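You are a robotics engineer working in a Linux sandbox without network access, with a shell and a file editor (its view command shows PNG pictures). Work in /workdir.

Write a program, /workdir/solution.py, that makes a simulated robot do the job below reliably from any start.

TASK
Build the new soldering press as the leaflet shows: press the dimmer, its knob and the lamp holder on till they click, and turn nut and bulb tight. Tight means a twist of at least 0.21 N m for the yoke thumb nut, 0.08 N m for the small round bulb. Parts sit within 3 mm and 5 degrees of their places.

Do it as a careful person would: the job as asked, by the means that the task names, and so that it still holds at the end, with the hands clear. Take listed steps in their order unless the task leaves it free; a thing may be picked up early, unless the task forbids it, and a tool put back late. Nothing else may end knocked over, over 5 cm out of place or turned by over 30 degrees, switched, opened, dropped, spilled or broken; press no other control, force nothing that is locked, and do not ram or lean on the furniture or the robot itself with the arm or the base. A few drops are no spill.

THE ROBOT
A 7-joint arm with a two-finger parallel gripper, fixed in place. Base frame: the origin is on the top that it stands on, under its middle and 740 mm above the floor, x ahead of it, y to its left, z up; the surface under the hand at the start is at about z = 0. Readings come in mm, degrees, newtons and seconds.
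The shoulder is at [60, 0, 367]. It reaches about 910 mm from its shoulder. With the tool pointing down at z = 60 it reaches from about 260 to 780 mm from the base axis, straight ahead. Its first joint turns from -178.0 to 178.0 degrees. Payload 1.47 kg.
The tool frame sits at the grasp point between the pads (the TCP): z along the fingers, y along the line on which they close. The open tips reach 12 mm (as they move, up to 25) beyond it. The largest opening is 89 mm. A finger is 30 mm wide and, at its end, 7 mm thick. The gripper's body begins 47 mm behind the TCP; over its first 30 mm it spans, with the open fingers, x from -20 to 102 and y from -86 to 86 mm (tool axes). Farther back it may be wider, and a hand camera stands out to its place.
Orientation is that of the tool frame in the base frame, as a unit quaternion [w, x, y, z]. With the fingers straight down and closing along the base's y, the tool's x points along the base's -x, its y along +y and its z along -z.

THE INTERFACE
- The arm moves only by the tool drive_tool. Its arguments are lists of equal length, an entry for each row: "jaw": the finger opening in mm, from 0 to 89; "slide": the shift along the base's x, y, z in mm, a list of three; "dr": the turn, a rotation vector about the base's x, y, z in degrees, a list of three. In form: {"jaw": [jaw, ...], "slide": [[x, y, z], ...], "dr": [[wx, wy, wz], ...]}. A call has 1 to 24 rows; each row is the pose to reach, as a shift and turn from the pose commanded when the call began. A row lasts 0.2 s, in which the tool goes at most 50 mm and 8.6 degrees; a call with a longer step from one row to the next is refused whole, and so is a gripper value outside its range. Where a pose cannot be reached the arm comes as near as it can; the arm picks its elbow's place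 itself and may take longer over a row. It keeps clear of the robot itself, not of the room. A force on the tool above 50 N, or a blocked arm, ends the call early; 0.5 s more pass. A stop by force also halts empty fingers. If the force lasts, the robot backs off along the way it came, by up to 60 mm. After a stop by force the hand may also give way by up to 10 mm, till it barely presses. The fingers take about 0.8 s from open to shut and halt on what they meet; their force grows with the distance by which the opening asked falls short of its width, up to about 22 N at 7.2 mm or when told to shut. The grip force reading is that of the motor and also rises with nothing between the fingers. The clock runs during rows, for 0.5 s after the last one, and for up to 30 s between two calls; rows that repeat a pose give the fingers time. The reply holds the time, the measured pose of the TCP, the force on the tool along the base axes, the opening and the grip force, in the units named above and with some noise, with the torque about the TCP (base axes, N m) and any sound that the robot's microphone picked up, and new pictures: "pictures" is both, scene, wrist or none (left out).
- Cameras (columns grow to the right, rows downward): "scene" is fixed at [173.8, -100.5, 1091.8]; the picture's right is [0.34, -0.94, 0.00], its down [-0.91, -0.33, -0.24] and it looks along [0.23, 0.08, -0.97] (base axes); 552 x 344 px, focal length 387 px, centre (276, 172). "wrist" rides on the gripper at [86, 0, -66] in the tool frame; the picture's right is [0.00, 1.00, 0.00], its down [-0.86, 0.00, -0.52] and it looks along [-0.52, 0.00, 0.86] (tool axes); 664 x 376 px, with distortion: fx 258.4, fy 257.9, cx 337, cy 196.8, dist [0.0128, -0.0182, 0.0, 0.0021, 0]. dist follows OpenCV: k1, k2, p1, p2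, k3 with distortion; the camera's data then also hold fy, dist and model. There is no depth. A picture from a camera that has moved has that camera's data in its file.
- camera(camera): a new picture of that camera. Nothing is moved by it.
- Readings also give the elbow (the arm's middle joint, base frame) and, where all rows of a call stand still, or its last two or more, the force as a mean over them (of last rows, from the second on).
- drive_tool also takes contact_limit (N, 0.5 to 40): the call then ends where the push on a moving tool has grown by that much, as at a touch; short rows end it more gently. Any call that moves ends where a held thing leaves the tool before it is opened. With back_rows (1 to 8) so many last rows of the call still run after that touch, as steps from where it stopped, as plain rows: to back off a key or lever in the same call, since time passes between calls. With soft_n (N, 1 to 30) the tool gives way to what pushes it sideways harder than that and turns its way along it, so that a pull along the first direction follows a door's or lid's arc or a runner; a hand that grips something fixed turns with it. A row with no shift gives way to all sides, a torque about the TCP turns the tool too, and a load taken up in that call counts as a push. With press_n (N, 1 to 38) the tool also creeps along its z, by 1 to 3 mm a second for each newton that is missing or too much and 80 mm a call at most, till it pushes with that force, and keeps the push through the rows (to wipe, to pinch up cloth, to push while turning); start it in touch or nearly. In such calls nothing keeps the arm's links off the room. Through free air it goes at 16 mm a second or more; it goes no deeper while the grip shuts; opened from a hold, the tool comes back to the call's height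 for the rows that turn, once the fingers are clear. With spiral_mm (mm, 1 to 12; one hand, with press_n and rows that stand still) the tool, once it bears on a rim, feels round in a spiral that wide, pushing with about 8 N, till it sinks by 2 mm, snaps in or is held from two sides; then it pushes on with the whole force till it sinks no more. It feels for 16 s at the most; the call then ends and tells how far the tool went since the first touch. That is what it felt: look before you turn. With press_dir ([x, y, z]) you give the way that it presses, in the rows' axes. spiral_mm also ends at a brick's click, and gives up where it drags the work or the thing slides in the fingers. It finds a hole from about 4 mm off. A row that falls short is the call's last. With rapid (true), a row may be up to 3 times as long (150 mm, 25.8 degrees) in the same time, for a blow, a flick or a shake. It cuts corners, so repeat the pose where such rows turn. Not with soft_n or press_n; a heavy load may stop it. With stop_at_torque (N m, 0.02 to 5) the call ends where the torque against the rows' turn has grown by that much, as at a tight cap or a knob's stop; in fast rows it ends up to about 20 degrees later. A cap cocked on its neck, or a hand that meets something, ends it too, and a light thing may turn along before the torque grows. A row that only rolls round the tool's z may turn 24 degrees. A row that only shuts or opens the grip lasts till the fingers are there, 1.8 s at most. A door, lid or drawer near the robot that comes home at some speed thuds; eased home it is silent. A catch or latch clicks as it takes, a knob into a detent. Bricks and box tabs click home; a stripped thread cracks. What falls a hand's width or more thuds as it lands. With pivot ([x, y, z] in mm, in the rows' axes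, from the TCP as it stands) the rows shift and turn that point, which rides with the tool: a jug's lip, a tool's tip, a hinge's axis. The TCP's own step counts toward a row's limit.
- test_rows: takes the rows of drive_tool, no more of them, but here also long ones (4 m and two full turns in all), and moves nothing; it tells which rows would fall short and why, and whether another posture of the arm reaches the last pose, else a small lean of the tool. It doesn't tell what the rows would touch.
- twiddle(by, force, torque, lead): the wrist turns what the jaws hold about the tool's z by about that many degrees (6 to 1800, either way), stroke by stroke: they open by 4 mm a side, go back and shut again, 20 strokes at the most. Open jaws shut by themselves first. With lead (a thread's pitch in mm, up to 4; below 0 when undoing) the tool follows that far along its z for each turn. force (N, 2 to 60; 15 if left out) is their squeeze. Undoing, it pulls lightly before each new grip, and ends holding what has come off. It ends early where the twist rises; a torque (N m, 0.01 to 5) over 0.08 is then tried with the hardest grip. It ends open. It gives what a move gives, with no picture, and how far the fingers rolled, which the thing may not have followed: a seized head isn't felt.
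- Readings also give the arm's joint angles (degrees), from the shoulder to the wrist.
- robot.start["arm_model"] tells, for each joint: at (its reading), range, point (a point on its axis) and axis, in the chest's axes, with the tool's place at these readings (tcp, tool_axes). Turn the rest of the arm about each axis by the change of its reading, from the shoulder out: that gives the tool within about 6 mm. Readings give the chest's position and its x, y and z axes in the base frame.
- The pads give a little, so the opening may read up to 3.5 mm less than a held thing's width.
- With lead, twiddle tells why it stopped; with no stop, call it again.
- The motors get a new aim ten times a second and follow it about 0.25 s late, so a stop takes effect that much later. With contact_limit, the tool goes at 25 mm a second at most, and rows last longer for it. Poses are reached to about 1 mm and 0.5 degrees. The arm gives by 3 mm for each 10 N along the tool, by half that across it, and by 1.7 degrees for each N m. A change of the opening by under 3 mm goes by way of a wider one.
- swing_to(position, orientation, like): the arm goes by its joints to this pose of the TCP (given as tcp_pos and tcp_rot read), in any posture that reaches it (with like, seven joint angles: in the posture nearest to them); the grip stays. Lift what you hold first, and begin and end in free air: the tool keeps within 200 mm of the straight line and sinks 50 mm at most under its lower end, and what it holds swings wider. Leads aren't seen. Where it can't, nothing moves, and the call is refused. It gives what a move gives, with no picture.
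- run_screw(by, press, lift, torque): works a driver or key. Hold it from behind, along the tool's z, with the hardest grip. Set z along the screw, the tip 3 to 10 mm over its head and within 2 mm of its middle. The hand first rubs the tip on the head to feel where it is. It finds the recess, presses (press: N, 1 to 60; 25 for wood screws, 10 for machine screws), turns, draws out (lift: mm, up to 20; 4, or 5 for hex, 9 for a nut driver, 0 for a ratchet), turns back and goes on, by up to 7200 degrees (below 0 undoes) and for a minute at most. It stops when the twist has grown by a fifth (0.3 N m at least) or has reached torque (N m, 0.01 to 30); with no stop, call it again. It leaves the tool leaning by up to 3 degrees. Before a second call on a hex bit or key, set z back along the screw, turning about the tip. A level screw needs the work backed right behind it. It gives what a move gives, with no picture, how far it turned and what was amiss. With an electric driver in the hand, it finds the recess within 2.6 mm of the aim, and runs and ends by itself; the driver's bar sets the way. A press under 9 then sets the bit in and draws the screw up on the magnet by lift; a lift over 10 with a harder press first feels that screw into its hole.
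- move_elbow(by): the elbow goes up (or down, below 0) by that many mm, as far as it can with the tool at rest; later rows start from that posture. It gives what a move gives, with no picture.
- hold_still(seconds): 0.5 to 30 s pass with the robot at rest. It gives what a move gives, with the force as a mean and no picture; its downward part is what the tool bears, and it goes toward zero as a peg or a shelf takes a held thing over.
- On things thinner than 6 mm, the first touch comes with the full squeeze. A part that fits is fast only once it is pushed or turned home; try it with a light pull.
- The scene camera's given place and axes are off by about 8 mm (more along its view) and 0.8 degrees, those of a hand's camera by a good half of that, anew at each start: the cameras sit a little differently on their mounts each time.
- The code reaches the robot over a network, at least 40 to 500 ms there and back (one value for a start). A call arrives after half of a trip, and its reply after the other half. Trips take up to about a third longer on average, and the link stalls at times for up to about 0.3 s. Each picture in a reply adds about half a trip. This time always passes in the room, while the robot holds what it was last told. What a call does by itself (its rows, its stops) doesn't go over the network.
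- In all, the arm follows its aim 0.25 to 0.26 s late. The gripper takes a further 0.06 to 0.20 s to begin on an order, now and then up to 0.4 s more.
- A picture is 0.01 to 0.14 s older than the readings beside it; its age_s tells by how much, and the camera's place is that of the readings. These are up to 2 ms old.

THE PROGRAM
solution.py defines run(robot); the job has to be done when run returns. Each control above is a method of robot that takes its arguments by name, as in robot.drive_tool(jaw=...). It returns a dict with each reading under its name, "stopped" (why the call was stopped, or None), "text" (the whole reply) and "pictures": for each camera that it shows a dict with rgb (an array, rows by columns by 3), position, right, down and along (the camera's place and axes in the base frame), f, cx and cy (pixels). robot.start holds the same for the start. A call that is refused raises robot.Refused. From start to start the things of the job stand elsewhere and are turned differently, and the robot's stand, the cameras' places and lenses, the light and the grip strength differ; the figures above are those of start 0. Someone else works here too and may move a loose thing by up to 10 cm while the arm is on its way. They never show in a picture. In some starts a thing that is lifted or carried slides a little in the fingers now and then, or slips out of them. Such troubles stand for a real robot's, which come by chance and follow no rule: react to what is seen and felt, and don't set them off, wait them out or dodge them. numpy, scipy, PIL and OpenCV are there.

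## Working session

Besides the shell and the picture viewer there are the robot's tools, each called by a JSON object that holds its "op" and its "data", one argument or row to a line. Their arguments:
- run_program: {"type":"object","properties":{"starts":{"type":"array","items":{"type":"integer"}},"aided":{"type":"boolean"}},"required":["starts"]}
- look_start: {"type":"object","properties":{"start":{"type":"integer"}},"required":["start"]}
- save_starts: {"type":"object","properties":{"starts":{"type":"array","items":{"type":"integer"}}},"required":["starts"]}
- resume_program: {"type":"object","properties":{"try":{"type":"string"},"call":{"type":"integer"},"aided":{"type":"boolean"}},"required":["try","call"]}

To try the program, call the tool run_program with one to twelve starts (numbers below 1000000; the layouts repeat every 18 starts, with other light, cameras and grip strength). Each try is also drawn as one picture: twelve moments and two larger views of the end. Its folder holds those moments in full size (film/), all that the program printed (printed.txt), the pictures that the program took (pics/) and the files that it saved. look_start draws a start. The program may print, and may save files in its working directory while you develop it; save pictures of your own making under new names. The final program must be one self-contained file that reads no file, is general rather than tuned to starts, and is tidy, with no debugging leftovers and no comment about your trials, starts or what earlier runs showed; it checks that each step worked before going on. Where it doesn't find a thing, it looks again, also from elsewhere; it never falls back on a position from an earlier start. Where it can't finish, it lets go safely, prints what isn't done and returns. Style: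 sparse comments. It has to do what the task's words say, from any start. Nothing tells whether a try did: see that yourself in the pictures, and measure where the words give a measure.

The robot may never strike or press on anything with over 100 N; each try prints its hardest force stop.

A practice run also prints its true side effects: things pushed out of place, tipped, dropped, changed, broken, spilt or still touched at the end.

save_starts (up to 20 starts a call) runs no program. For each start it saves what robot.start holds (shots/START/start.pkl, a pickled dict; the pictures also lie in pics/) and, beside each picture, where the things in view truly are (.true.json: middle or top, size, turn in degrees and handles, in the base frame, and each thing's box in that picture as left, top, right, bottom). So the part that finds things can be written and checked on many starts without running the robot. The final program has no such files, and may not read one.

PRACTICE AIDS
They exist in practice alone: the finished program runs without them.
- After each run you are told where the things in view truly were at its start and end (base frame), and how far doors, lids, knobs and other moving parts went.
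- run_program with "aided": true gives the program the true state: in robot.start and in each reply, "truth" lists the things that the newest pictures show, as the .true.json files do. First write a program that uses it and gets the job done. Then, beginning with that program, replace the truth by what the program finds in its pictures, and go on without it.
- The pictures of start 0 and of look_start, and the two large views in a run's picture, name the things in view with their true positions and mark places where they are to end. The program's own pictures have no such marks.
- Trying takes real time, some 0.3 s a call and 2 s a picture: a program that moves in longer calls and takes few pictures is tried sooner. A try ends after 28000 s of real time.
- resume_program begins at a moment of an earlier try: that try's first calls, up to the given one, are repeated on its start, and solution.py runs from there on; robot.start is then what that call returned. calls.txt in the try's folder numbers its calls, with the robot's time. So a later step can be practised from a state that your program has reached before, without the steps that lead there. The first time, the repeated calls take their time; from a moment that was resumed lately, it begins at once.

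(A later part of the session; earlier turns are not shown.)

```bash
cd /workdir; cat src/50_arm.py src/55_watch.py
```

```text
# ---------------------------------------------------------------- moving

class Trouble(Exception):
    pass


class Dropped(Trouble):
    pass


def tool_pose(reading):
    w, x, y, z = reading['tcp_rot']
    T = shift(reading['tcp_pos'])
    T[:3, :3] = Rotation.from_quat([x, y, z, w]).as_matrix()
    return T


def room_for(T, q, blocks, hand):
    return np.minimum(clearance(placed(T, hand), blocks), clearance(arm_balls(q), blocks))


def spaced(path, step, angle=8.0):
    """Rows along a dense path, none longer than the given step."""
    rows, last = [], path[0]
    for T, after in zip(path[1:], path[2:] + [None]):
        if after is None or np.any(np.array(gap(last, after)) > (step, angle)):
            rows += line(last, T, step, angle)
            last = T
    return rows


class Arm:
    def __init__(self, robot):
        self.robot = robot
        self.reading = robot.start
        self.jaw = 89.0
        self.clicks = 0  # snap joints heard to take, less those heard to come off
        self.resume()

    @property
    def tool(self):
        return tool_pose(self.reading)

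    @property
    def joints(self):
        return np.array(self.reading['joint angles'])

    @property
    def opening(self):
        return self.reading['opening']

    @property
    def force(self):
        return np.array(self.reading.get('mean force') or self.reading['ft_force'])

    def resume(self):
        """Takes the measured pose for the commanded one; later readings refine that."""
        self.aim, self.readings = shift(-self.give()) @ self.tool, 1

    def give(self):
        """How far the present force pushes the tool from its commanded place."""
        force, z = self.force, self.tool[:3, 2]
        return 0.15 * (force + z * (force @ z)) * (np.linalg.norm(force) > 3)

    def call(self, name, **arguments):
        try:
            reply = getattr(self.robot, name)(**arguments)
        except self.robot.Refused as refusal:
            raise Trouble(f'{name} was refused: {refusal}')
        heard = reply.get('heard') or ''
        self.clicks += heard.count('snap') - heard.count('pop')
        if 'tcp_pos' in reply:
            self.reading = reply
        return reply

    def rows(self, poses, jaw=None, **options):
        """Runs through the poses; tells whether the last one was reached without a stop."""
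        self.jaw = self.jaw if jaw is None else float(np.clip(jaw, 0, 89))
        poses = list(poses)
        while poses:
            some, poses = poses[:24], poses[24:]
            self.call('drive_tool', jaw=[self.jaw] * len(some),
                      slide=[(T[:3, 3] - self.aim[:3, 3]).tolist() for T in some],
                      dr=[rotvec(T @ inv(self.aim)).tolist() for T in some], **options)
            stop = self.reading['stopped']
            if stop and 'line' in stop:
                path = sum((line(a, b, 0.1, 0.2) for a, b in zip([self.aim] + some, some)), [self.aim])
                self.aim = min(path, key=lambda T: sum(gap(T, self.tool)))
            elif stop and 'measured' in stop:
                self.aim = self.tool
            elif stop or 'press_n' in options or 'soft_n' in options:
                self.resume()
            else:
                self.aim = some[-1]
            if stop:
                return False
        if not options and np.linalg.norm(self.force) < 2.5 and gap(self.aim, self.tool)[0] < 8:
            self.readings = min(self.readings + 1, 4)
            self.aim = blend(self.aim, self.tool, 1 / self.readings)
        return True

    def straight(self, goal, step=30.0, **options):
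        return self.rows(line(self.aim, goal, step, 8), **options)

    def raise_by(self, height, **options):
        return self.straight(shift(height * Z) @ self.aim, **options)

    def touch(self, goal, limit, step=5.0):
        """Goes straight to the goal unless something is met; tells whether it got there."""
        return self.rows(line(self.aim, goal, step, 2), contact_limit=limit)

    def settle(self, goal, tolerance, point=(0, 0, 0)):
        """Nudges the tool till this point of it is where the goal pose has it."""
        for _ in range(7):
            miss = apply(goal, point) - apply(self.tool, point)
            if np.hypot(*miss[:2]) < tolerance and abs(miss[2]) < 1.5:
                break
            if not self.rows([shift(0.7 * miss) @ self.aim], contact_limit=5):
                break

    def set_jaw(self, jaw):
        self.rows([self.aim], jaw)

    def swing(self, T, q):
        x, y, z, w = Rotation.from_matrix(T[:3, :3]).as_quat()
        self.call('swing_to', position=T[:3, 3].tolist(), orientation=[w, x, y, z], like=q.tolist())
        self.resume()
        return not self.reading['stopped']

    def route(self, goal, q_goal, blocks, hand):
        """Up, across by the joints and down again, as low as is clear of the blocks."""
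        start, q_start = self.aim, self.joints
        ends = np.minimum(room_for([start, goal], [q_start, q_goal], blocks, hand), 14) - 2.5
        lowest = min(start[2, 3], goal[2, 3])

        def legs(T, q, height):
            rise = max(0, height - T[2, 3])
            inward = unit((SHOULDER - T[:3, 3]) * [1, 1, 0])
            ways = [(-T[:3, 2], 0), (2 * Z + inward, 0), (2 * Z - inward, 0), (Z, 20), (Z + inward, 0), (Z, 40)]
            for way, lean in [(Z, 0)] + ways * int(rise > 0):
                end = shift(unit(way) * rise / max(unit(way)[2], 0.5)) @ about(T[:3, 3], turn(np.cross(Z, inward), lean))
                leg = [T] + line(T, end @ T, 12)
                q_leg, room = solve(leg, q)
                if room.min() > min(room[0], 0) - 1.5:
                    yield leg, q_leg, room_for(leg, q_leg, blocks, hand)

        def wanted(path):
            run = np.cumsum([0] + [np.dot(gap(a, b), (1, 2)) for a, b in zip(path, path[1:])])
            return [np.minimum(end + 0.08 * np.maximum(way - 80, 0), 18) for end, way in zip(ends, (run, run[-1] - run))]

        for height in lowest + np.array([0, 40, 80, 120, 160, 200, 250, 300, 360, 430]):
            ups = [leg for leg in legs(start, q_start, height) if leg[2].min() > min(ends[0], 4)]
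            downs = [leg for leg in legs(goal, q_goal, height) if leg[2].min() > min(ends[1], 4)]
            for (up, q_up, room_up), (down, q_down, room_down) in product(ups[:2], downs[:2]):
                n = int(np.abs(q_down[-1] - q_up[-1]).max() / 1.5 + gap(up[-1], down[-1])[0] / 25) + 2
                q_mid = np.linspace(q_up[-1], q_down[-1], n)
                across = [up[-1]] + list(chain(q_mid[1:-1])[2]) + [down[-1]]
                room = np.concatenate([room_up, room_for(across, q_mid, blocks, hand), room_down[::-1]])
                if np.all(room >= np.minimum(*wanted(up + across + down[::-1]))):
                    return up, across, q_mid, down[::-1]
        raise Trouble('no clear way')

    def travel(self, goal, q_goal, blocks, hand):
        for _ in range(3):
            up, across, q_mid, down = self.route(goal, q_goal, blocks, hand)
            if np.abs(q_mid[-1] - q_mid[0]).max() < 22:
                done = self.rows(spaced(up, 35) + spaced(across, 40) + spaced(down, 35))
            else:
                done = gap(up[0], up[-1])[0] < 1 or self.rows(spaced(up, 35))
                for k in swings(across):
                    done = done and self.swing(across[k], q_mid[k])
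                done = done and self.rows(spaced([self.aim] + down, 35))
            if not done:
                raise Trouble(f'stopped on the way: {self.reading["stopped"]}')
            distance, angle = gap(self.tool, goal)
            if distance < 5 and angle < 2:
                return
            self.resume()
        raise Trouble('the arm falls short')


def swings(path):
    """Where to halt along a path by the joints, so that each piece is nearly straight and does not sag."""
    p = np.array(path)[:, :3, 3]
    bulge = np.linalg.norm(p - np.linspace(p[0], p[-1], len(p)), axis=1).max()
    if len(p) < 5 or (bulge < 120 and p[:, 2].min() > min(p[0, 2], p[-1, 2]) - 30):
        return [len(p) - 1]
    half = len(p) // 2
    return swings(path[:half + 1]) + [half + k for k in swings(path[half:])]
# ---------------------------------------------------------------- looking

TABLE = block((-2000, 2000), (-2000, 2000), (-100, 0))
UNSEEN = block((-2000, 2000), (-2000, 2000), (0, 280))
FOUND = 0.6
FINE = (3, 1.5, 0.8, 0.6)


def in_place(T, place, distance, tilt):
    return np.linalg.norm(T[:3, 3] - place[:3, 3]) < distance and angle_between(T[:3, 2], place[:3, 2]) < tilt


def yellow_spots(view, count=3):
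    xs, ys = np.arange(0, 900, 4.0), np.arange(-700, 700, 4.0)
    grid = np.stack(np.broadcast_arrays(xs, ys[:, None], PLATE), -1)
    pixels = view.project(grid)
    r, g, b = np.moveaxis(view.sample(view.rgb, pixels).astype(np.float32) + 4, 2, 0)
    yellow = cv2.blur(np.clip(np.log(g * g / (r * b)), 0, 0.8) * (r > g) * (g > 50) * view.inside(pixels), (35, 35))
    for _ in range(count):
        j, i = np.unravel_index(yellow.argmax(), yellow.shape)
        yield grid[j, i] * (1, 1, 0)
        cv2.circle(yellow, (int(i), int(j)), 40, 0, -1)


def neighbours(base):
    """Keep-out zones round the work place: the wall, the other kits and their leaflets."""
    zones = [block((-1200, 1200), (460, 600), (0, 1500)), block((-1200, -350), (-110, 240), (0, 50)),
             block((490, 900), (-45, 115), (0, 60))]
    for x in ((-900, -370), (385, 900)):
        zones += moved(shift(0, 248, 0) @ turn(X, 61.6), [block(x, (0, 310), (-90, 0))])
    return moved(base, zones)


class Watcher(Arm):
    """Knows where things are."""

    def __init__(self, robot):
        super().__init__(robot)
        self.lens = Lens()
        self.parts = kit()
        self.base, self.stand = Thing('base', base_shape()), Thing('stand', stand_shape())
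        self.rack, self.leaflet = Thing('rack', rack_shape()), Thing('leaflet', leaflet_shape())
        self.things = {thing.name: thing for thing in
                       [self.base, self.stand, self.rack, self.leaflet] + list(self.parts.values())}
        self.zones = [UNSEEN]
        self.held = self.grasp = None
        self.width = 0.0

    def call(self, name, **arguments):
        reply = super().call(name, **arguments)
        if self.held and (self.opening < self.width - 7 or 'left the tool' in (reply['stopped'] or '')):
            part, self.held = self.held, None
            part.put(None)
            part.lost_at = self.tool[:3, 3]
            self.resume()
            raise Dropped(f'the {part.name} slipped out of the fingers')
        return reply

    def seat(self, step):
        return self.things[step.parent].pose @ step.seat

    def screens(self, *without):
        return ROBOT + [b for thing in self.things.values() if thing not in without for b in thing.blocks]

    def obstacles(self, *without):
        return [TABLE] + self.zones + self.screens(self.held, *without)

    def hand(self):
        spheres = hand_balls(self.opening)
        if self.held:
            spheres = np.vstack([spheres, placed(inv(self.grasp), self.held.shape.balls)[0]])
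        return spheres

    def go(self, T, q=None):
        self.travel(T, solve(T)[0][0] if q is None else q, self.obstacles(), self.hand())

    def snap(self):
        if self.held:
            self.held.put(self.tool @ inv(self.grasp))
        picture = self.call('camera', camera='wrist')['pictures']['wrist']
        self.lens.compare(picture['position'], self.tool)
        return View(picture, self.lens, self.tool, self.opening)

    def look(self, point, distance, lean=0.0, earlier=(), subject=None, size=15.0):
        """A picture of the point, if any place allows it, from another side than the earlier pictures."""
        sights = [-Z] + [np.sin(np.radians(a)) * compass(b) - np.cos(np.radians(a)) * Z
                         for a in (12, 24, 36, 48, 60) for b in range(0, 360, 30)]
        marks = point + size * np.array([(0, 0, 0.3), (1, 0, 0), (-1, 0, 0), (0, 1, 0), (0, -1, 0)])
        screens, tools, costs = self.screens(subject, self.held), [], []
        for sight, far in product(sights, (1, 1.2, 1.5)):
            cost = (abs(angle_between(sight, -Z) - lean) / 15 + 4 * (far - 1)
                    + 6 * hidden(marks, point - sight * distance * far, screens).mean()
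                    + sum(max(0, 50 - angle_between(sight, point - view.eye)) / 10 for view in earlier))
            for roll in (0, 35, -35, 70, -70):
                tools.append(camera_pose(point, sight, distance * far, roll))
                costs.append(cost + abs(roll) / 70)
        order = [i for i in np.argsort(costs) if tools[i][2, 2] < -0.25]
        for some in np.array_split(order, 4):
            T = np.array(tools)[some]
            q, room = solve(T)
            fine = (room > 5) & (room_for(T, q, self.obstacles(), self.hand()) > 14)
            effort = np.array(costs)[some] + np.abs(q - self.joints).max(1) / 60
            for i in [i for i in np.argsort(effort) if fine[i]][:3]:
                try:
                    self.go(T[i], q[i])
                except Trouble:
                    if self.reading['stopped']:
                        raise
                    continue
                return [self.snap()]
        return []

    def find_base(self):
        self.raise_by(max(0, 420 - self.aim[2, 3]))
        for spot in yellow_spots(View(self.robot.start['pictures']['scene'], Lens())):
            views = []
            for lean in (0, 20):
                views += self.look(spot, 450, lean, views)
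                if views:
                    chart = Chart(views, shift(spot), (200, 200), 2.5)
                    score, T = chart.search(self.base.shape, np.eye(4), range(0, 360, 3))[0]
                    if score > 0.5:
                        self.base.pose = T
                        return views
        raise Trouble('the base is not to be seen')

    def overview(self, lean=0):
        spots = ((-230, -150), (-230, 130), (30, 150), (290, 250), (290, -60), (30, -190))
        return sum((self.look(apply(self.base.pose, (x, y, 0)), 440, lean, subject=self.base) for x, y in spots), [])

    def calibrate(self, views, widths):
        known = [thing for thing in (self.base, self.stand, self.rack) if thing.local is not None]
        poses, _ = calibrate([(thing.shape, thing.pose) for thing in known], views, self.lens, widths)
        for thing, T in zip(known, poses):
            thing.pose = shift(0, 0, -T[2, 3]) @ T
        seen = np.vstack([view.colours(self.base.shape, self.base.pose)[0] for view in views])
        self.lens.gain = (self.lens.gain * YELLOW / np.median(seen, 0)).astype(np.float32)

    def find_furniture(self, thing, views, middle, half, yaws, rise=4.0, shape=None):
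        shape = shape or thing.shape
        chart = Chart(views, self.base.pose @ shift(*middle, 0), half, 3.0 if rise < 5 else 5.0, ROBOT, rise)
        fits = [fit(shape, T, views, (8, 8, 0.01, 0.01, 0.01, 3), self.screens(thing, *self.parts.values()))
                for _, T in chart.search(shape, np.eye(4), yaws, 3, 25)]
        best = max(fits, key=lambda f: f.support)
        if best.support > 0.33:
            thing.pose = best.pose
        return best.support > 0.33

    def find_stand(self, views):
        loaded = stand_shape()
        for name, place in STAND_PLACES.items():
            if 'rod' not in name and self.parts[name].parent in (None, self.stand):
                loaded.add(self.parts[name].shape, shift(place))
        return self.find_furniture(self.stand, views, (-230, 50), (250, 290), range(-45, 46, 3), shape=loaded)

    def survey(self):
        views = self.find_base()
        for lean in (0, 18):
            views += self.overview(lean)
            self.calibrate(views, (8, 6, 4, 3, 2, 1))
            self.find_furniture(self.rack, views, (250, 60), (250, 300), range(0, 360, 3))
            if (self.find_furniture(self.leaflet, views, (0, 330), (400, 330), np.arange(-21, 22, 1.5), 268 / 12)
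                    and self.find_stand(views)):
                break
        else:
            raise Trouble('the stand or the leaflet is not to be seen')
        for name, place in STAND_PLACES.items():
            self.parts[name].put(self.stand.pose @ shift(place), self.stand)
        self.calibrate(views, (2, 1))
        self.find_parts([part for part in self.parts.values() if part.local is None], views)
        self.zones = neighbours(self.base.pose)
        close = []
        for lean in (35, 35, 10):
            close += self.look(apply(self.base.pose, (0, -20, 35)), 200, lean, close, self.base)
        self.calibrate(views + close, (3, 2, 1, 0.7, 0.7))
        return views + close

    def find_again(self, thing):
        """Looks for the base, the stand or the rack round its last place."""
        views = []
        for lean in (0, 22):
            views += self.look(thing.pose[:3, 3], 450, lean, views, thing)
        if thing is self.stand:
            return self.find_stand(views)
        middle = apply(inv(self.base.pose), thing.pose[:3, 3])[:2]
        return self.find_furniture(thing, views, middle, (260, 260), range(0, 360, 3))

    def refit(self, thing, views):
        """Follows small shifts of a thing; tells whether the pictures leave no doubt that it has stayed."""
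        slack = (1.5, 1.5, 0.1, 0.05, 0.05, 0.5) if thing is self.base else (0.5, 0.5, 0.3, 0.3, 0.3, 1)
        found = fit(thing.shape, thing.pose, views, slack, self.screens(thing), pivot=thing.pose[:3, 3], widths=FINE)
        note('refit', thing.name, '%.2f n %d' % (found.support, found.count), (inv(thing.pose) @ found.pose)[:3, 3], rotvec(inv(thing.pose) @ found.pose))
        if found.support > 0.3 and found.count > 25:
            thing.pose = found.pose
        return found.support > 0.3 or found.count < 100

    def haunts(self, part):
        """Holes, pegs and seats that may hold the part, with the heights at which it can rest there."""
        step, found = STEPS[part.name], []
        if part.name in STAND_PLACES:
            depth = {'iron': 100, 'rod': 32}.get(part.name.split()[-1], 12)
            found.append((self.stand.pose @ shift(STAND_PLACES[part.name]), [depth, 0]))
        if part.name in RACK_PLACES and self.rack.local is not None:
            found += [(self.rack.pose @ turn(Z, yaw) @ shift(RACK_PLACES[part.name]), [25, 0]) for yaw in (0, 180)]
        if step.parent == 'base' or self.things[step.parent].parent not in (None, self.stand):
            found.append((self.seat(step), step.rims + [0]))
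        return found

    def sunk(self, part, T):
        """How far the part, at this pose, has to go up to be out of such a place."""
        depths = [heights[0] - H[2, 3] for place, heights in self.haunts(part) for H in [inv(place) @ T]
                  if np.hypot(*H[:2, 3]) < 6 and H[2, 3] > -6 and H[2, 2] > 0.975]
        return max([0] + depths)

    def judge(self, part, T, views, slack=(4, 4, 2, 3, 3, 8), widths=FINE):
        """The part fitted from this start, with a score for how well edges and colours agree."""
        screens = self.screens(part)
        found = fit(part.shape, T, views, slack, screens, widths=widths)
        likely = found.support * min(1, found.count / 50) + 0.5 * colour_match(part.shape, found.pose, views, screens)
        found.score = likely / part.shape.cover
        if not self.sunk(part, found.pose):
            overlap = -clearance(placed(found.pose, part.shape.balls), screens + [TABLE])[0]
            found.score -= 0.05 * np.clip(overlap - 3, 0, 10)
        return found

    def find_parts(self, parts, views, middle=None, half=(400, 400), fallen=False):
        """Searches the views for the parts; those that are not there are forgotten."""
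        area = self.base.pose.copy()
        area[:3, 3] = apply(area, (50, 40, 0)) if middle is None else middle * (1, 1, 0)
        tall = ROBOT + self.leaflet.blocks + self.base.blocks[-2:]
        chart = Chart(views, area, half, 2.0 if max(half) > 200 else 1.5, tall)
        starts = {}
        for part in parts:
            step = np.degrees(12 / np.linalg.norm(np.diff(part.shape.bounds, axis=0)))
            rests = part.rests if fallen or part.name in RACK_PLACES else part.rests[:1]
            hits = [hit for rest in rests for floor in (0, PLATE, 30)[:3 if fallen else 1]
                    for hit in chart.search(part.shape, shift(floor * Z) @ rest, part.yaws(rest, step), 3)]
            starts[part] = [T for _, T in sorted(hits, key=lambda hit: -hit[0])[:12 if fallen else 7]]
            if fallen or part.name in RACK_PLACES:
                starts[part] += [T @ shift(h * Z) for T, heights in self.haunts(part) for h in heights]
            part.put(None)
        for _ in range(min(2, len(parts))):
            for part in parts:
                best = max((self.judge(part, T, views) for T in starts[part]), key=lambda f: f.score)
                part.put(best.pose if best.score > FOUND else None)
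                part.score = best.score
        note('found', *['%s %.2f' % (p.name, p.score) for p in parts])

    def look_at(self, part, lean, earlier):
        size = np.diff(part.shape.bounds, axis=0)[0]
        return self.look(part.middle, 150 + 0.7 * size.max(), lean, earlier, part, size.min() / 2)

    def close_up(self, part):
        """Two near pictures of the part, which is fitted anew if it is there."""
        views = []
        for lean in (40, 40) if part.middle[2] > 80 else (15, 35):
            views += self.look_at(part, lean, views)
        starts = [part.pose] + [shift(6 * d) @ part.pose for d in (X, -X, Y, -Y)]
        best = max((self.judge(part, T, views) for T in starts), key=lambda f: f.score)
        note('close', part.name, len(views), 'score %.2f support %.2f n %d' % (best.score, best.support, best.count), gap(best.pose, part.pose), best.pose[2, 2:])
        if best.score < FOUND:
            return None
        part.pose = part.levelled(best.pose)
        return views

    def locate(self, part):
        """Finds the part: where it was last seen, then round that place, then all over the bench."""
        for attempt in range(6):
            if part.local is not None:
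                views = self.close_up(part)
                if not views and part.parent is self.stand and self.find_again(self.stand):
                    views = self.close_up(part)
                if views:
                    return views
                part.lost_at = part.middle
                part.put(None)
            if part.lost_at is not None and attempt < 2:
                views = []
                for lean in (0, 25, 25):
                    views += self.look(part.lost_at * (1, 1, 0), 360, lean, views)
                self.find_parts([part], views, part.lost_at, (170, 170), fallen=True)
            else:
                self.find_parts([part], self.overview(14 * (attempt % 3)), fallen=True)
            part.lost_at = None
        raise Trouble(f'the {part.name} is not to be seen')
```

```bash
cd /workdir; cat src/60_grasp.py src/65_handle.py
```

```text
# ---------------------------------------------------------------- choosing grasps

PAD, SLACK, BACK, HOVER = 34.0, 11.0, 45.0, 14.0


def open_and_shut(width):
    """The hand's spheres round a part of this width; all but the fingers' get a margin."""
    spheres = np.vstack([hand_balls(width + SLACK), hand_balls(width)])
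    spheres[:, 3] += np.interp(spheres[:, 2], (-60, -10), (4, 0))
    return np.unique(spheres, axis=0)


class Grasps:
    """Tool poses in the part's frame, with the widths that they close on and how poorly they hold."""

    def __init__(self, poses, widths, costs):
        self.poses, self.widths, self.costs = np.array(poses), np.array(widths), np.array(costs)

    @classmethod
    def on(cls, part):
        found = []
        weight = np.average(part.shape.balls[:, :3], 0, part.shape.balls[:, 3] ** 3)
        for axis, width, centre, half in part.grips:
            across, tip, half = np.cross(Z, axis), tip_reach(width), np.array(half, float)
            face = centre + np.array([(a, a, b) for a, b in product(np.linspace(-1, 1, 11), repeat=2)]) * half
            along = np.eye(3)[half.argmax()] * half.max()
            anchors = centre + np.outer((-0.55, 0, 0.55) if half.max() > 21 else [0], along)
            hand = hand_balls(width + SLACK)
            hand = np.vstack([hand - (0, 0, back, 0) for back in (0, 15, 30)])
            for pitch, side in product(range(-170, 181, 10), (1, -1) if part.turns == 1 else [1]):
                z = np.sin(np.radians(pitch)) * across - np.cos(np.radians(pitch)) * Z
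                for anchor, bite in product(anchors, (-6, -2, 1, 4, 8, 13, 19)):
                    G = frame(np.cross(side * axis, z), side * axis, z, anchor - z * (tip - bite))
                    p = apply(inv(G), face)
                    p = p[(np.abs(p[:, 0]) < 15) & (p[:, 2] < tip) & (p[:, 2] > tip - PAD)]
                    if len(p) > 10 and tip - p[:, 2].min() > 6:
                        lever = np.linalg.norm(np.cross(apply(G, p.mean(0)) - weight, Z))
                        cost = (8 / (np.linalg.norm(p[:, ::2].std(0)) + 2) + max(0, 13 - tip + p[:, 2].min()) / 4
                                + abs(p[:, 0].mean()) / 8 + lever / 25)
                        if clearance(placed(G, hand), part.shape.blocks)[0] > 2.5:
                            found.append((G, width, cost))
        return cls(*zip(*found))


def strain(T, hand, blocks, rise):
    """What speaks against these tool poses, for a part that comes or goes straight up and a hand that
    comes or goes along its fingers."""
    cost = (np.degrees(np.arccos(np.clip(-T[:, 2, 2], -1, 1))) / 40) ** 2 + 4 * np.abs(T[:, 2, 1])
    live = np.flatnonzero((T[:, 2, 2] < 0.05) & (np.abs(T[:, 2, 1]) < 0.55))
    least = np.full(len(T), 60.0)
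    stations = [(0, 0), (rise, 0), (0, BACK), (0, 15)] + [(up, 0) for up in np.arange(18, rise - 5, 18)]
    for up, back in stations:
        P = shift(up * Z) @ T[live] @ shift(-back * Z)
        least[live] = np.minimum(least[live], clearance(placed(P, hand), blocks))
        live = live[least[live] > 1.2]
    seed, spare = None, np.full(len(T), 99.0)
    for up, back in stations[:3]:
        if len(live):
            q, room = solve(shift(up * Z) @ T[live] @ shift(-back * Z), seed, 12 if seed is None else 7)
            spare[live] = np.minimum(spare[live], room)
            fine = (room > 2) & (clearance(arm_balls(q), blocks) > 10)
            live, seed = live[fine], q[fine]
    total = np.full(len(T), np.inf)
    if len(live):
        cost[live] += 2 * (solve(shift((rise + 70) * Z) @ T[live], seed, 8)[1] < 0)
    total[live] = (cost + 2.5 * np.exp(-least / 4) + 1.5 * np.exp(-spare / 10))[live]
    return total


def rate(poses, grasps, blocks, rise, wanted=True):
    """The strain for each pose of the part with each grasp."""
    costs = np.full((len(poses), len(grasps.poses)), np.inf)
    for width in np.unique(grasps.widths):
        some = np.flatnonzero((grasps.widths == width) & wanted)
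        T = (np.array(poses)[:, None] @ grasps.poses[some]).reshape(-1, 4, 4)
        costs[:, some] = strain(T, open_and_shut(width), blocks, rise).reshape(len(poses), -1)
    return costs


def ways_round(part, T):
    """The poses that look the same as this one; a round part that lies is taken from its sides only."""
    poses = T @ part.spins
    return poses if part.turns else poses[np.abs(poses[:, 2, 0]) < 0.55]


Hold = namedtuple('Hold', 'pose grasp width')


class Planner(Watcher):
    """Chooses how to take a part, and whether to set it down on the way for another grasp."""

    def __init__(self, robot):
        super().__init__(robot)
        self.grasps = {}

    def grasps_on(self, part):
        if part.shape not in self.grasps:
            self.grasps[part.shape] = Grasps.on(part)
        return self.grasps[part.shape]

    def lift(self, part):
        """How far the part has to go straight up to come free."""
        return max(20, self.sunk(part, part.pose) + 10)

    def rate_seat(self, step, grasps, wanted=True):
        """For each grasp the least strain at the seat, and the part's pose when it is let go."""
        part, seat = self.parts[step.part], self.seat(step)
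        blocks = self.obstacles(part)
        best, where = np.full(len(grasps.poses), np.inf), np.zeros((len(grasps.poses), 4, 4))
        entry = seat @ shift(step.rims[0] * Z)
        eyes = ((shift(HOVER * Z) @ entry @ part.spins)[:, None] @ grasps.poses @ CAMERA)[..., :3, 3]
        blind = hidden(eyes.reshape(-1, 3), entry[:3, 3] + Z, moved(np.eye(4), self.base.blocks[-2:-1], 5))
        blind = 1.5 * blind.reshape(eyes.shape[:2])
        for drop in (0, 15, 30, 50, 75, 110) if step.slides else [0]:
            poses = seat @ shift(drop * Z) @ part.spins
            costs = rate(poses, grasps, blocks, step.rims[0] - drop + HOVER, wanted & (best > drop / 8 + 1.5))
            costs += drop / 8 + blind
            better = costs.min(0) < best
            best[better], where[better] = costs.min(0)[better], poses[costs.argmin(0)[better]]
        return best, where

    def free_spot(self, part):
        grid = np.array([(x, y, 0) for x in range(-300, 301, 15) for y in range(-300, 216, 15)], float)
        spots = apply(self.base.pose, grid)
        probes = np.column_stack([spots + 12 * Z, np.full(len(spots), 60.0)])[:, None]
        tall = probes + (0, 0, 90, 30)
        blocks = self.zones + self.screens(part)
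        room = np.minimum(clearance(probes, blocks), 25) + 0.5 * np.minimum(clearance(tall, blocks), 25)
        seam = np.abs(grid[:, 1] + 110) < 30
        reach = np.abs(np.linalg.norm(spots - SHOULDER * (1, 1, 0), axis=1) - 400)
        return spots[(room - 0.15 * reach - 10 * seam).argmax()]

    def stages(self, part, grasps, wanted=True):
        """Ways to set the part down on free bench: the poses that look alike, and their strains."""
        spot, blocks, found = shift(self.free_spot(part)), self.obstacles(part), []
        for rest in part.rests[:3 if part.turns else 2]:
            for yaw in part.yaws(rest, 45):
                poses = ways_round(part, spot @ turn(Z, yaw) @ rest)
                found.append((poses, rate(poses, grasps, blocks, 20, wanted) + 3 + 3 * (rest[2, 2] < 0.99)))
        return found

    def plan(self, step):
        """How to take the part, and where to set it down first if that grasp does not do for its seat."""
        part = self.parts[step.part]
        grasps, poses = self.grasps_on(part), ways_round(part, part.pose)
        slant = np.degrees(np.arccos(np.clip(-grasps.poses[:, 2, 2], -1, 1)))
        for most in (15, 65, 181):
            taking = rate(poses, grasps, self.obstacles(part), self.lift(part), slant < most) + grasps.costs
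            ahead = self.rate_seat(step, grasps, np.isfinite(taking.min(0)))[0]
            if (taking + ahead).min() < 4 + most / 16:
                break
        stage = [None] * len(ahead)
        if (taking + ahead).min() > 11:
            ahead, stages = self.rate_seat(step, grasps)[0], self.stages(part, grasps)
            for _ in range(2):
                rest_costs = [(costs + grasps.costs + ahead).min() for _, costs in stages]
                for (places, costs), onward in zip(stages, rest_costs):
                    for g in np.flatnonzero(costs.min(0) + onward < ahead):
                        ahead[g], stage[g] = costs[:, g].min() + onward, places[costs[:, g].argmin()]
        k, g = np.unravel_index((taking + ahead).argmin(), taking.shape)
        if not np.isfinite(taking[k, g] + ahead[g]):
            raise Trouble(f'no grasp fits the {part.name}')
        note('plan', part.name, 'slant %.0f hold %.1f take %.1f ahead %.1f' % (slant[g], grasps.costs[g], taking[k, g] - grasps.costs[g], ahead[g]), 'stage' if stage[g] is not None else '', grasps.poses[g][:3, 3])
        return Hold(poses[k], grasps.poses[g], grasps.widths[g]), stage[g]
# ---------------------------------------------------------------- taking and letting go

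def centred(H, grasp):
    """The part's pose in the tool's frame, once the fingers have pushed it to their middle."""
    at = apply(H @ grasp, 15 * Z)
    return shift(0, -at[1], 0) @ about(at, swing_onto(H[:3, :3] @ grasp[:3, 1], Y)) @ H


class Handler(Planner):
    def reach(self, part, views, hold):
        """Brings the open fingers round the part, after a last look at it."""
        T, grasp, self.width = hold
        self.set_jaw(hold.width + SLACK)
        self.go(T @ grasp @ shift(-BACK * Z))
        view = self.snap()
        near, both = (self.judge(part, T, some, (2, 2, 1, 1, 1, 3), FINE[1:]) for some in ([view], views + [view]))
        note('before', part.name, 'score %.2f support %.2f n %d' % (near.score, near.support, near.count), gap(near.pose, T), gap(both.pose, T))
        if near.score < 0.45 and near.count > 25:
            raise Trouble(f'the {part.name} is no longer there')
        part.pose = T = part.levelled(both.pose) if T[2, 2] > 0.995 else both.pose
        self.straight(T @ grasp @ shift(-(BACK - 5) * Z))
        if not self.touch(T @ grasp, 6):
            self.back_off()
            raise Trouble(f'the fingers met something at the {part.name}')
        self.settle(T @ grasp, 0.6)

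    def shut(self, part):
        self.set_jaw(0)
        note('closed', self.opening, self.width, self.reading['grasp_force'], self.force)
        if not self.width - 5 < self.opening < self.width + 2.5:
            self.width = max(self.width, self.opening)
            self.let_go()
            raise Trouble(f'the {part.name} is not between the fingers')

    def take(self, part, views, hold):
        self.reach(part, views, hold)
        self.shut(part)
        lift = self.lift(part)
        self.held, self.grasp = part, inv(centred(inv(self.tool) @ part.pose, hold.grasp))
        self.check_grasp(self.snap(), slides=False)
        top = self.aim[2, 3] + lift
        for _ in range(3):
            if self.touch(shift((top - self.aim[2, 3]) * Z) @ self.aim, 12):
                return
        self.let_go()
        raise Trouble(f'the {part.name} does not come free')

    def check_grasp(self, view, slides=True):
        """Fits the held part to a picture, also for the case that it has slid down or turned between the pads."""
        part, tool = self.held, view.tool
        start, pad, y = tool @ inv(self.grasp), apply(tool, 15 * Z), tool[:3, 1]
        down = unit(y * y[2] - Z)

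        def fitted(fall, angle, play):
            T = shift(fall * down) @ about(pad, turn(y, angle)) @ start
            found = fit(part.shape, T, [view], (0.25, 0.15, play, 0.1, play, 0.2), self.screens(part),
                        frame(np.cross(y, down), y, down), pad, FINE)
            found.score = found.support / part.shape.cover - 0.008 * gap(found.pose, start)[1]
            return found

        best = steady = fitted(0, 0, 0.25)
        if slides:
            best = max((fitted(fall, angle, 1.5) for fall, angle in product((0, 3, 6, 9, 13), (-12, -6, 0, 6, 12))),
                       key=lambda f: f.score)
        note('in hand', part.name, 'n %d' % steady.count, *[x for f in (steady, best) for d in [inv(tool) @ f.pose @ inv(start) @ tool] for x in ('%.2f' % f.score, apply(d, 15 * Z) - 15 * Z, rotvec(d)[1])], 'SLID' * int(best.score >= max(1.2 * steady.score + 0.04, 0.3)))
        if best.score < max(1.2 * steady.score + 0.04, 0.3):
            best = steady
        self.grasp = inv(best.pose) @ tool
        part.put(best.pose)

    def back_off(self):
        self.straight(self.aim @ shift(-BACK * Z), 10)

    def let_go(self):
        if self.held:
            self.held.put(self.tool @ inv(self.grasp))
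        self.held = None
        self.set_jaw(self.width + SLACK)
        self.back_off()

    def set_down(self, place):
        self.go(shift(20 * Z) @ place @ self.grasp)
        self.check_grasp(self.snap())
        self.straight(shift(10 * Z) @ place @ self.grasp)
        self.touch(shift(-6 * Z) @ place @ self.grasp, 3, 1.5)
        self.let_go()

    def put_aside(self):
        """Sets the held part down on free bench, as it is held if none of its steady poses can be reached."""
        part = self.held
        stages = self.stages(part, Grasps([self.grasp], [self.width], [0]))
        poses, costs = min(stages, key=lambda stage: stage[1].min())
        if np.isfinite(costs.min()):
            return self.set_down(poses[costs.argmin()])
        T = self.tool.copy()
        T[:3, 3] = self.free_spot(part)
        lowest = placed(T, self.hand())[0]
        self.go(shift((20 - (lowest[:, 2] - lowest[:, 3]).min()) * Z) @ T)
        self.touch(shift(-30 * Z) @ self.aim, 3, 1.5)
        self.let_go()
```

```bash
cd /workdir; cat src/68_mount.py src/70_job.py dev/wrap.py dev/build.py dev/sub.py dev/show.sh
```

```text
# ---------------------------------------------------------------- mounting

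def stairs(top, bottom, rims):
    """Heights on the way down, close together where something may be met."""
    heights = []
    while top > bottom or not heights:
        top = max(bottom, top - (1.3 if any(-3 < top - rim < 7.5 for rim in rims) else 3.5))
        heights.append(top)
    return heights


class Guess:
    """Where a hole may be, given the spots at which it was not. The fingers centre a part along their closing line."""
    GRID = np.stack(np.meshgrid(*[np.arange(-7, 7.1, 0.25)] * 2), -1)

    def __init__(self, closing):
        self.odds = (1 + ((self.GRID ** 2).sum(-1) + (self.GRID @ closing) ** 2) / 4) ** -2.2

    def next_after(self, missed):
        self.odds *= 1 - 0.9 * np.exp(-(np.linalg.norm(self.GRID - missed, axis=-1) / 0.7) ** 4)
        return self.GRID.reshape(-1, 2)[cv2.GaussianBlur(self.odds, (0, 0), 2).argmax()]


class Fitter(Handler):
    def over_seat(self, step):
        return (inv(self.seat(step)) @ self.tool @ inv(self.grasp))[:3, 3]

    def hover(self, step):
        """Brings the held part over its seat and lines it up; gives the height at which it is to be let go."""
        part, parent = self.held, self.things[step.parent]
        for _ in range(4):
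            cost, where = self.rate_seat(step, Grasps([self.grasp], [self.width], [0]))
            if not np.isfinite(cost[0]):
                raise Trouble(f'the {part.name} cannot be seated with this grasp')
            spin = inv(self.seat(step)) @ where[0]
            drop, spin[2, 3] = spin[2, 3], step.rims[0]
            planned = self.seat(step) @ spin @ self.grasp
            self.go(shift(HOVER * Z) @ planned)
            view = self.snap()
            if not self.refit(self.base, [view]):
                self.find_again(self.base)
                continue
            self.check_grasp(view)
            if parent is not self.base:
                self.refit(parent, [view])
            goal = self.seat(step) @ spin @ self.grasp
            if np.all(np.array(gap(goal, planned)) < (4, 3)):
                goal = shift(6 * Z) @ goal
                self.rows(line(self.aim, goal, 5, 2) + [goal])
                self.settle(goal, 0.45, inv(self.grasp)[:3, 3])
                return step.thread[1] if step.thread else drop
        raise Trouble(f'the {part.name} could not be lined up')

    def lower(self, step, goal, tries):
        """Feels the held part down to this height over its seat; on a rim it tries spot after spot."""
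        axes = self.seat(step)[:3, :3]
        inside = max(step.rims[-1] - 8, step.rims[-1] / 2)
        level, wanted, blocked, guess = np.inf, np.zeros(2), 0, None
        for _ in range(tries):
            top = self.over_seat(step)[2]
            heights = stairs(top, goal or -5, step.rims + [0])
            arrived = self.rows([shift((h - top) * axes[:, 2]) @ self.aim for h in heights],
                                contact_limit=7 if top < inside else 3.5)
            *spot, height = self.over_seat(step)
            note('  at', np.array(spot + [height]), 'F', self.force, '' if arrived else 'touch')
            if arrived or height < goal + 2.5:
                return True
            if height < level - 3:
                blocked, guess = 0, Guess((self.tool[:3, 1] @ axes)[:2])
            level, blocked = height, blocked + 1
            if height < inside and blocked > 3:
                return True
            if height < inside or (blocked == 1 and min(abs(height - rim) for rim in step.rims) > 4):
                self.rows([shift(self.tool[:3, 3] - self.aim[:3, 3] + Z) @ self.aim])
                wanted = np.array(spot)
                continue
            last, wanted = wanted, guess.next_after(spot)
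            lifted = shift(3 * axes[:, 2]) @ self.aim
            self.rows([lifted, lifted, shift(axes[:, :2] @ (wanted - (last + spot) / 2)) @ lifted])
        return False

    def insert(self, step):
        for tries in (14, 24, 36):
            if self.lower(step, self.hover(step), tries):
                return
            self.raise_by(step.rims[0] + HOVER - self.over_seat(step)[2], step=5)
        raise Trouble(f'the {step.part} does not go in')

    def press(self, clicks):
        """Pushes the gripped part down till so many snap joints hold; the push stays on for the release."""
        for force in (8, 12, 16):
            self.rows([self.aim] * 8, press_n=force, press_dir=[0, 0, -1])
            note('press', force, self.force, 'clicks', self.clicks, 'of', clicks)
            if self.clicks >= clicks:
                break

    def press_again(self, part):
        grasps, poses = self.grasps_on(part), ways_round(part, part.pose)
        costs = rate(shift(-2 * Z) @ poses, grasps, self.obstacles(part), 4) + grasps.costs
        k, g = np.unravel_index(costs.argmin(), costs.shape)
        if not np.isfinite(costs[k, g]):
            raise Trouble(f'no grasp fits the {part.name}')
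        self.reach(part, [], Hold(poses[k], grasps.poses[g], grasps.widths[g]))
        self.shut(part)
        self.press(self.clicks + 1)
        self.let_go()

    def secure(self):
        """Presses the mounted snap-on parts, the nearest first, until all have clicked and none has come off."""
        parts = [self.parts[name] for name, step in STEPS.items() if step.click and self.parts[name].parent]
        parts.sort(key=lambda part: np.linalg.norm(part.middle - self.tool[:3, 3]))
        for part in parts * 3:
            if self.clicks < len(parts):
                self.press_again(part)
        return self.clicks >= len(parts)

    def screw_grasp(self, part):
        """The tool's pose over a threaded part at the start of the longest free roll, its joints, and that roll."""
        _, width, centre, half = part.grips[0]
        bite = 13 if half[2] == 0 else half[2]
        T = frame(Y, X, -Z, apply(part.pose, centre) + (tip_reach(width) - bite) * Z)
        T = T @ turn(Z, -first_guess(T[None])[0, 6])
        q = solve(T)[0][0]
        angles = np.arange(-165, 166, 5)
        poses = np.array([T @ turn(Z, a - q[6]) for a in angles])
        room = np.min([clearance(placed(shift(up * Z) @ poses, open_and_shut(width)), self.obstacles(part))
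                       for up in (0, BACK / 2, BACK)], 0)
        runs = [run for free, group in groupby(range(len(angles)), lambda i: room[i] > 2.5) if free
                for run in [list(group)]]
        if not runs:
            raise Trouble(f'there is no room to turn the {part.name}')
        run = max(runs, key=len)
        return poses[run[0]], np.append(q[:6], angles[run[0]]), 5 * (len(run) - 1)

    def roll(self, angle):
        if not self.swing(self.tool @ turn(Z, angle), self.joints + np.eye(7)[6] * angle):
            raise Trouble(f'stopped while turning: {self.reading["stopped"]}')

    def twist(self):
        """The mean torque with which the part resists being turned clockwise."""
        return np.mean([self.call('hold_still', seconds=0.5)['ft_torque'][2] for _ in range(4)])

    def follow(self, step, part, fall):
        """Fits the height of a threaded part that is expected to have gone down so far; gives that height."""
        seat = self.seat(step)
        start = shift(-min(fall, part.pose[2, 3] - seat[2, 3]) * Z) @ part.pose
        found = self.judge(part, start, [self.snap()], (0.2, 0.2, 1.5, 0.1, 0.1, 0.1))
        part.pose = found.pose if found.score > FOUND else start
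        note('   follow %.2f' % found.score, (inv(seat) @ start)[:3, 3], (inv(seat) @ found.pose)[:3, 3])
        return part.pose[2, 3] - seat[2, 3]

    def screw(self, step):
        """Turns the part down and tight in strokes. A light grip, which slips, limits the torque."""
        part, (pitch, _, torque) = self.parts[step.part], step.thread
        self.width = width = part.grips[0][1]
        squeeze, there = 2.2, False
        for _ in range(40):
            clicks = self.clicks
            T, q, stroke = self.screw_grasp(part)
            stroke = min(stroke, 540 / pitch if squeeze == 2.2 else 25)
            if there:
                self.roll(q[6] - self.joints[6])
            else:
                self.set_jaw(width + SLACK)
                self.go(T @ shift(-BACK * Z), q)
                if not self.touch(T, 4):
                    self.back_off()
                    raise Trouble(f'the fingers met something at the {part.name}')
            self.settle(T, 0.35)
            self.set_jaw(width + 3.5)
            self.set_jaw(width - squeeze)
            note('grip', self.opening, self.reading['grasp_force'], self.force, self.tool[:3, 3] - T[:3, 3], 'stroke', stroke)
            self.roll(stroke)
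            twist = self.twist()
            note('turned', 'twist %.3f' % twist, self.force, self.tool[:3, 3] - T[:3, 3], 'clicks', self.clicks)
            self.set_jaw(width + SLACK)
            height = self.follow(step, part, pitch * stroke / 360)
            there = self.clicks >= clicks
            if not there:
                self.back_off()
                self.secure()
            elif twist > torque and height < 3:
                return self.back_off()
            elif twist > 0.05:
                squeeze = min(squeeze * np.clip(1.15 * torque / twist, 1.1, 2), 9)
        self.back_off()
        raise Trouble(f'the {part.name} does not come tight')
# ---------------------------------------------------------------- the job

class Builder(Fitter):
    def __init__(self, robot):
        super().__init__(robot)
        self.done = set()

    def in_seat(self, step, views):
        """Whether the pictures show the part in its seat, or on its thread; if so it is kept there."""
        part, seat = self.parts[step.part], self.seat(step)
        places = seat @ part.spins
        place = min(places, key=lambda T: gap(T, part.pose)[1]) if part.local is not None else seat
        rests = [0] + step.rims[-1:] + ([4, 8] if step.thread else [])
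        best = max((self.judge(part, place @ shift(h * Z), views, (1, 1, 2, 1.5, 1.5, 2)) for h in rests),
                   key=lambda f: f.score)
        x, y, height = (inv(seat) @ best.pose)[:3, 3]
        note('seated?', part.name, 'score %.2f support %.2f n %d' % (best.score, best.support, best.count), np.array([x, y, height]), 'tilt %.1f' % angle_between(best.pose[:3, 2], Z))
        limit = 11 if step.thread and step.part not in self.done else 2.8
        if best.score < FOUND or np.hypot(x, y) > 2.8 or abs(height) > limit or gap(best.pose, place)[1] > 4.5:
            return False
        part.put(part.levelled(best.pose), self.things[step.parent])
        return True

    def confirm(self, step, views):
        part = self.parts[step.part]
        size = np.diff(part.shape.bounds, axis=0)[0]
        middle = apply(self.seat(step), part.shape.middle)
        for lean in (45, 35, 55):
            views = views + self.look(middle, 150 + 0.7 * size.max(), lean, views, part, size.min() / 2)
            if len(views) > 1 and self.in_seat(step, views[-2:]):
                return True
        return False

    def mount(self, step):
        """Takes the part to its seat, by way of the bench if it needs another grasp."""
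        part = self.parts[step.part]
        for _ in range(4):
            views = self.locate(part)
            if self.sunk(part, part.pose) and gap(part.pose, self.seat(step))[0] < 12 and self.in_seat(step, views):
                return
            hold, stage = self.plan(step)
            self.take(part, views, hold)
            if stage is None:
                break
            self.set_down(stage)
        else:
            raise Trouble(f'the {part.name} could not be taken the right way round')
        self.insert(step)
        if step.click:
            self.press(sum(STEPS[name].click for name in self.done | {step.part}))
        self.let_go()
        if not self.confirm(step, [self.snap()]):
            raise Trouble(f'the {part.name} is not in its seat')

    def assemble(self, step):
        self.mount(step)
        if step.thread:
            self.screw(step)
        if not self.secure():
            raise Trouble('a snap-on part does not click')
        self.done.add(step.part)

    def review(self):
        """Looks whether the base and what is mounted on it are still in place."""
        views = []
        for _ in range(3):
            views += self.look(apply(self.base.pose, (0, -10, 80)), 330, 40, views, self.base)
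        if not self.refit(self.base, views):
            self.find_again(self.base)
        for name, step in STEPS.items():
            if name in self.done and not self.in_seat(step, views) and not self.confirm(step, []):
                self.done.remove(name)

    def recover(self, trouble):
        self.resume()
        if self.held:
            self.put_aside()
        if isinstance(trouble, Dropped):
            self.set_jaw(self.width + SLACK)
            self.touch(self.aim @ shift(-BACK * Z), 8)
        if isinstance(trouble, Dropped) or 'stopped' in str(trouble):
            self.review()

    def build(self):
        setbacks = dict.fromkeys(STEPS, 0)
        while len(self.done) < len(STEPS):
            step = next(step for name, step in STEPS.items() if name not in self.done)
            checkpoint(self, step.part)
            try:
                self.assemble(step)
                if len(self.done) == len(STEPS):
                    self.review()
            except Trouble as trouble:
                print(f'{step.part}: {trouble}')
                setbacks[step.part] += 1
                if setbacks[step.part] > 5:
                    return
                with suppress(Trouble):
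                    self.recover(trouble)

    def leave(self):
        if self.held:
            self.put_aside()
        self.look(apply(self.base.pose, (0, -60, 100)), 420, 20, subject=self.base)


def run(robot):
    builder = Builder(robot)
    try:
        restore(builder) or builder.survey()
        builder.build()
        builder.leave()
    except Trouble as trouble:
        print(trouble)
    missing = [name for name in STEPS if name not in builder.done]
    print('Not done: ' + ', '.join(missing) if missing else 'The press is built.')


# ---- dev logging
import pickle as _pickle, time as _time, traceback as _tb, os as _os
np.set_printoptions(precision=1, suppress=True, linewidth=250)
_L = None
_marks = []
RESUME = None
def note(*a):
    def f(x):
        if isinstance(x, (float, np.floating)): return '%.1f' % x
        if isinstance(x, tuple): return '(' + ' '.join(f(y) for y in x) + ')'
        if isinstance(x, np.ndarray): return '[' + ' '.join('%.1f' % y for y in x.ravel()) + ']'
        return str(x)
    print('%d/%.0fs' % (len(_L.log) - 1, _L.t), *[f(x) for x in a])
def keep(kind, **kw):
    _marks.append(dict(kind=kind, call=len(_L.log) - 1, **kw))
def _state(b):
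    return dict(pairs=list(b.lens.pairs[:40]), drift=b.lens.drift, mount=b.lens.mount, gain=b.lens.gain, zones=b.zones, aim=b.aim, jaw=b.jaw, done=set(b.done), width=b.width, clicks=b.clicks, lost={n: p.lost_at for n, p in b.parts.items()},
                held=b.held and b.held.name, grasp=b.grasp,
                things={n: (t.parent and t.parent.name, t.local) for n, t in b.things.items()})
class _Guard(BaseException): pass
STEP_LIMIT, RUN_LIMIT = 600, 3000
_t0 = [None, None]
def checkpoint(b, name):
    if _t0[1] != name: _t0[:] = _L.t, name
    note('=====', name); keep('state', name=name, state=_state(b)); _dump()
def _dump():
    _pickle.dump(_marks, open('marks.pkl', 'wb'))
def restore(b):
    global _B
    _B = b
    if RESUME is None: return False
    s = _pickle.loads(RESUME)
    b.lens.mount, b.lens.gain, b.zones, b.aim, b.jaw, b.done, b.width, b.grasp = (s[k] for k in ('mount', 'gain', 'zones', 'aim', 'jaw', 'done', 'width', 'grasp'))
    b.lens.pairs, b.lens.drift = s['pairs'], s['drift']
    b.held = b.things.get(s['held']); b.done = set(b.done); b.clicks = s.get('clicks', 0)
    for n, p in s.get('lost', {}).items(): b.parts[n].lost_at = p
    for n, (p, T) in s['things'].items(): b.things[n].parent, b.things[n].local = b.things.get(p), T
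    return True
class _Logger:
    def __init__(s, robot):
        s._r = robot; s.Refused = robot.Refused; s.start = robot.start; s.log = [('start', {}, s._slim(robot.start))]; s.t = s.t0 = robot.start.get('t', 0)
    def _slim(s, r):
        r = dict(r)
        if r.get('pictures'):
            r['pictures'] = {k: dict(p, rgb=cv2.imencode('.png', p['rgb'])[1]) for k, p in r['pictures'].items()}
        return r
    def __getattr__(s, name):
        def f(**kw):
            if _t0[0] is not None and (s.t - _t0[0] > STEP_LIMIT or s.t - s.t0 > RUN_LIMIT): raise _Guard('TIME GUARD')
            try: r = getattr(s._r, name)(**kw)
            except s.Refused as e:
                s.log.append((name, kw, str(e))); raise
            s.t = r.get('t', s.t)
            s.log.append((name, kw, s._slim(r)))
            if r.get('heard'): note('HEARD', r['heard'], 'in', name)
            if r.get('stopped') and 'changed by as much' not in r['stopped']: note('STOP', r['stopped'][:90])
            if name == 'camera': keep('picture', state=_state(_B))
            return r
        return f
_run = run
def run(robot):
    global _L
    L = _L = _Logger(robot); t = _time.time(); c = _time.process_time()
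    import sys, io
    out, sys.stdout = sys.stdout, open('notes.txt', 'w', buffering=1)
    try: _run(L)
    except (Exception, _Guard): print(_tb.format_exc())
    finally:
        sys.stdout.close(); sys.stdout = out
        _dump(); _pickle.dump(L.log, open('log.pkl', 'wb')); print('wall %.0f cpu %.0f calls %d' % (_time.time() - t, _time.process_time() - c, len(L.log)))
        print(open('notes.txt').read()[-100:])
"""build.py [final] | [resume RUN START STEP] [extra dev file ...]"""
import sys,glob,pickle,re,ast
args=sys.argv[1:]; files=sorted(glob.glob('/workdir/src/*.py')); tail=''
if args[:1]==['resume']:
    marks=pickle.load(open('/workdir/runs/%03d_start%s/marks.pkl'%(int(args[1]),args[2]),'rb'))
    m=[m for m in marks if (m['kind']=='state' and m['name']==args[3]) or str(m['call'])==args[3]][0]
    tail='RESUME = %r\n'%pickle.dumps(m['state']); print('resume at call',m['call']); args=args[4:]
final='final' in args
extra=[f'/workdir/dev/{a}.py' for a in args if a!='final']+([] if final else ['/workdir/dev/wrap.py'])
text='\n\n\n'.join(open(f).read().strip('\n') for f in files+extra)+'\n'+tail
open('/workdir/solution.py','w').write(text); compile(text,'solution.py','exec'); print(len(text.splitlines()),'lines')
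def sub(path, *pairs):
    path='/workdir/'+path; s=open(path).read()
    for a,b in pairs:
        assert s.count(a)==1,(path,a,s.count(a))
        s=s.replace(a,b)
    open(path,'w').write(s)
def cut(path,a,b,new):
    path='/workdir/'+path; s=open(path).read(); i=s.index(a); j=s.index(b,i) if b else len(s)
    open(path,'w').write(s[:i]+new+s[j:])
#!/bin/bash
# show.sh RUN START [grep -v pattern]
sed -E "s/[\"']stopped in row [0-9]*: the force on the tool changed[^]]*/TOUCH/; s/'mean force: [^']*',? ?//; s/stopped in row [0-9]*: //; s/; the commanded pose is now the measured one//; s/the tool went since the first touch/went/; s/np.float64//g" runs/$(printf %03d $1)_start$2/notes.txt | grep -v "${3:-XXXX}" | cut -c1-${4:-190}
```

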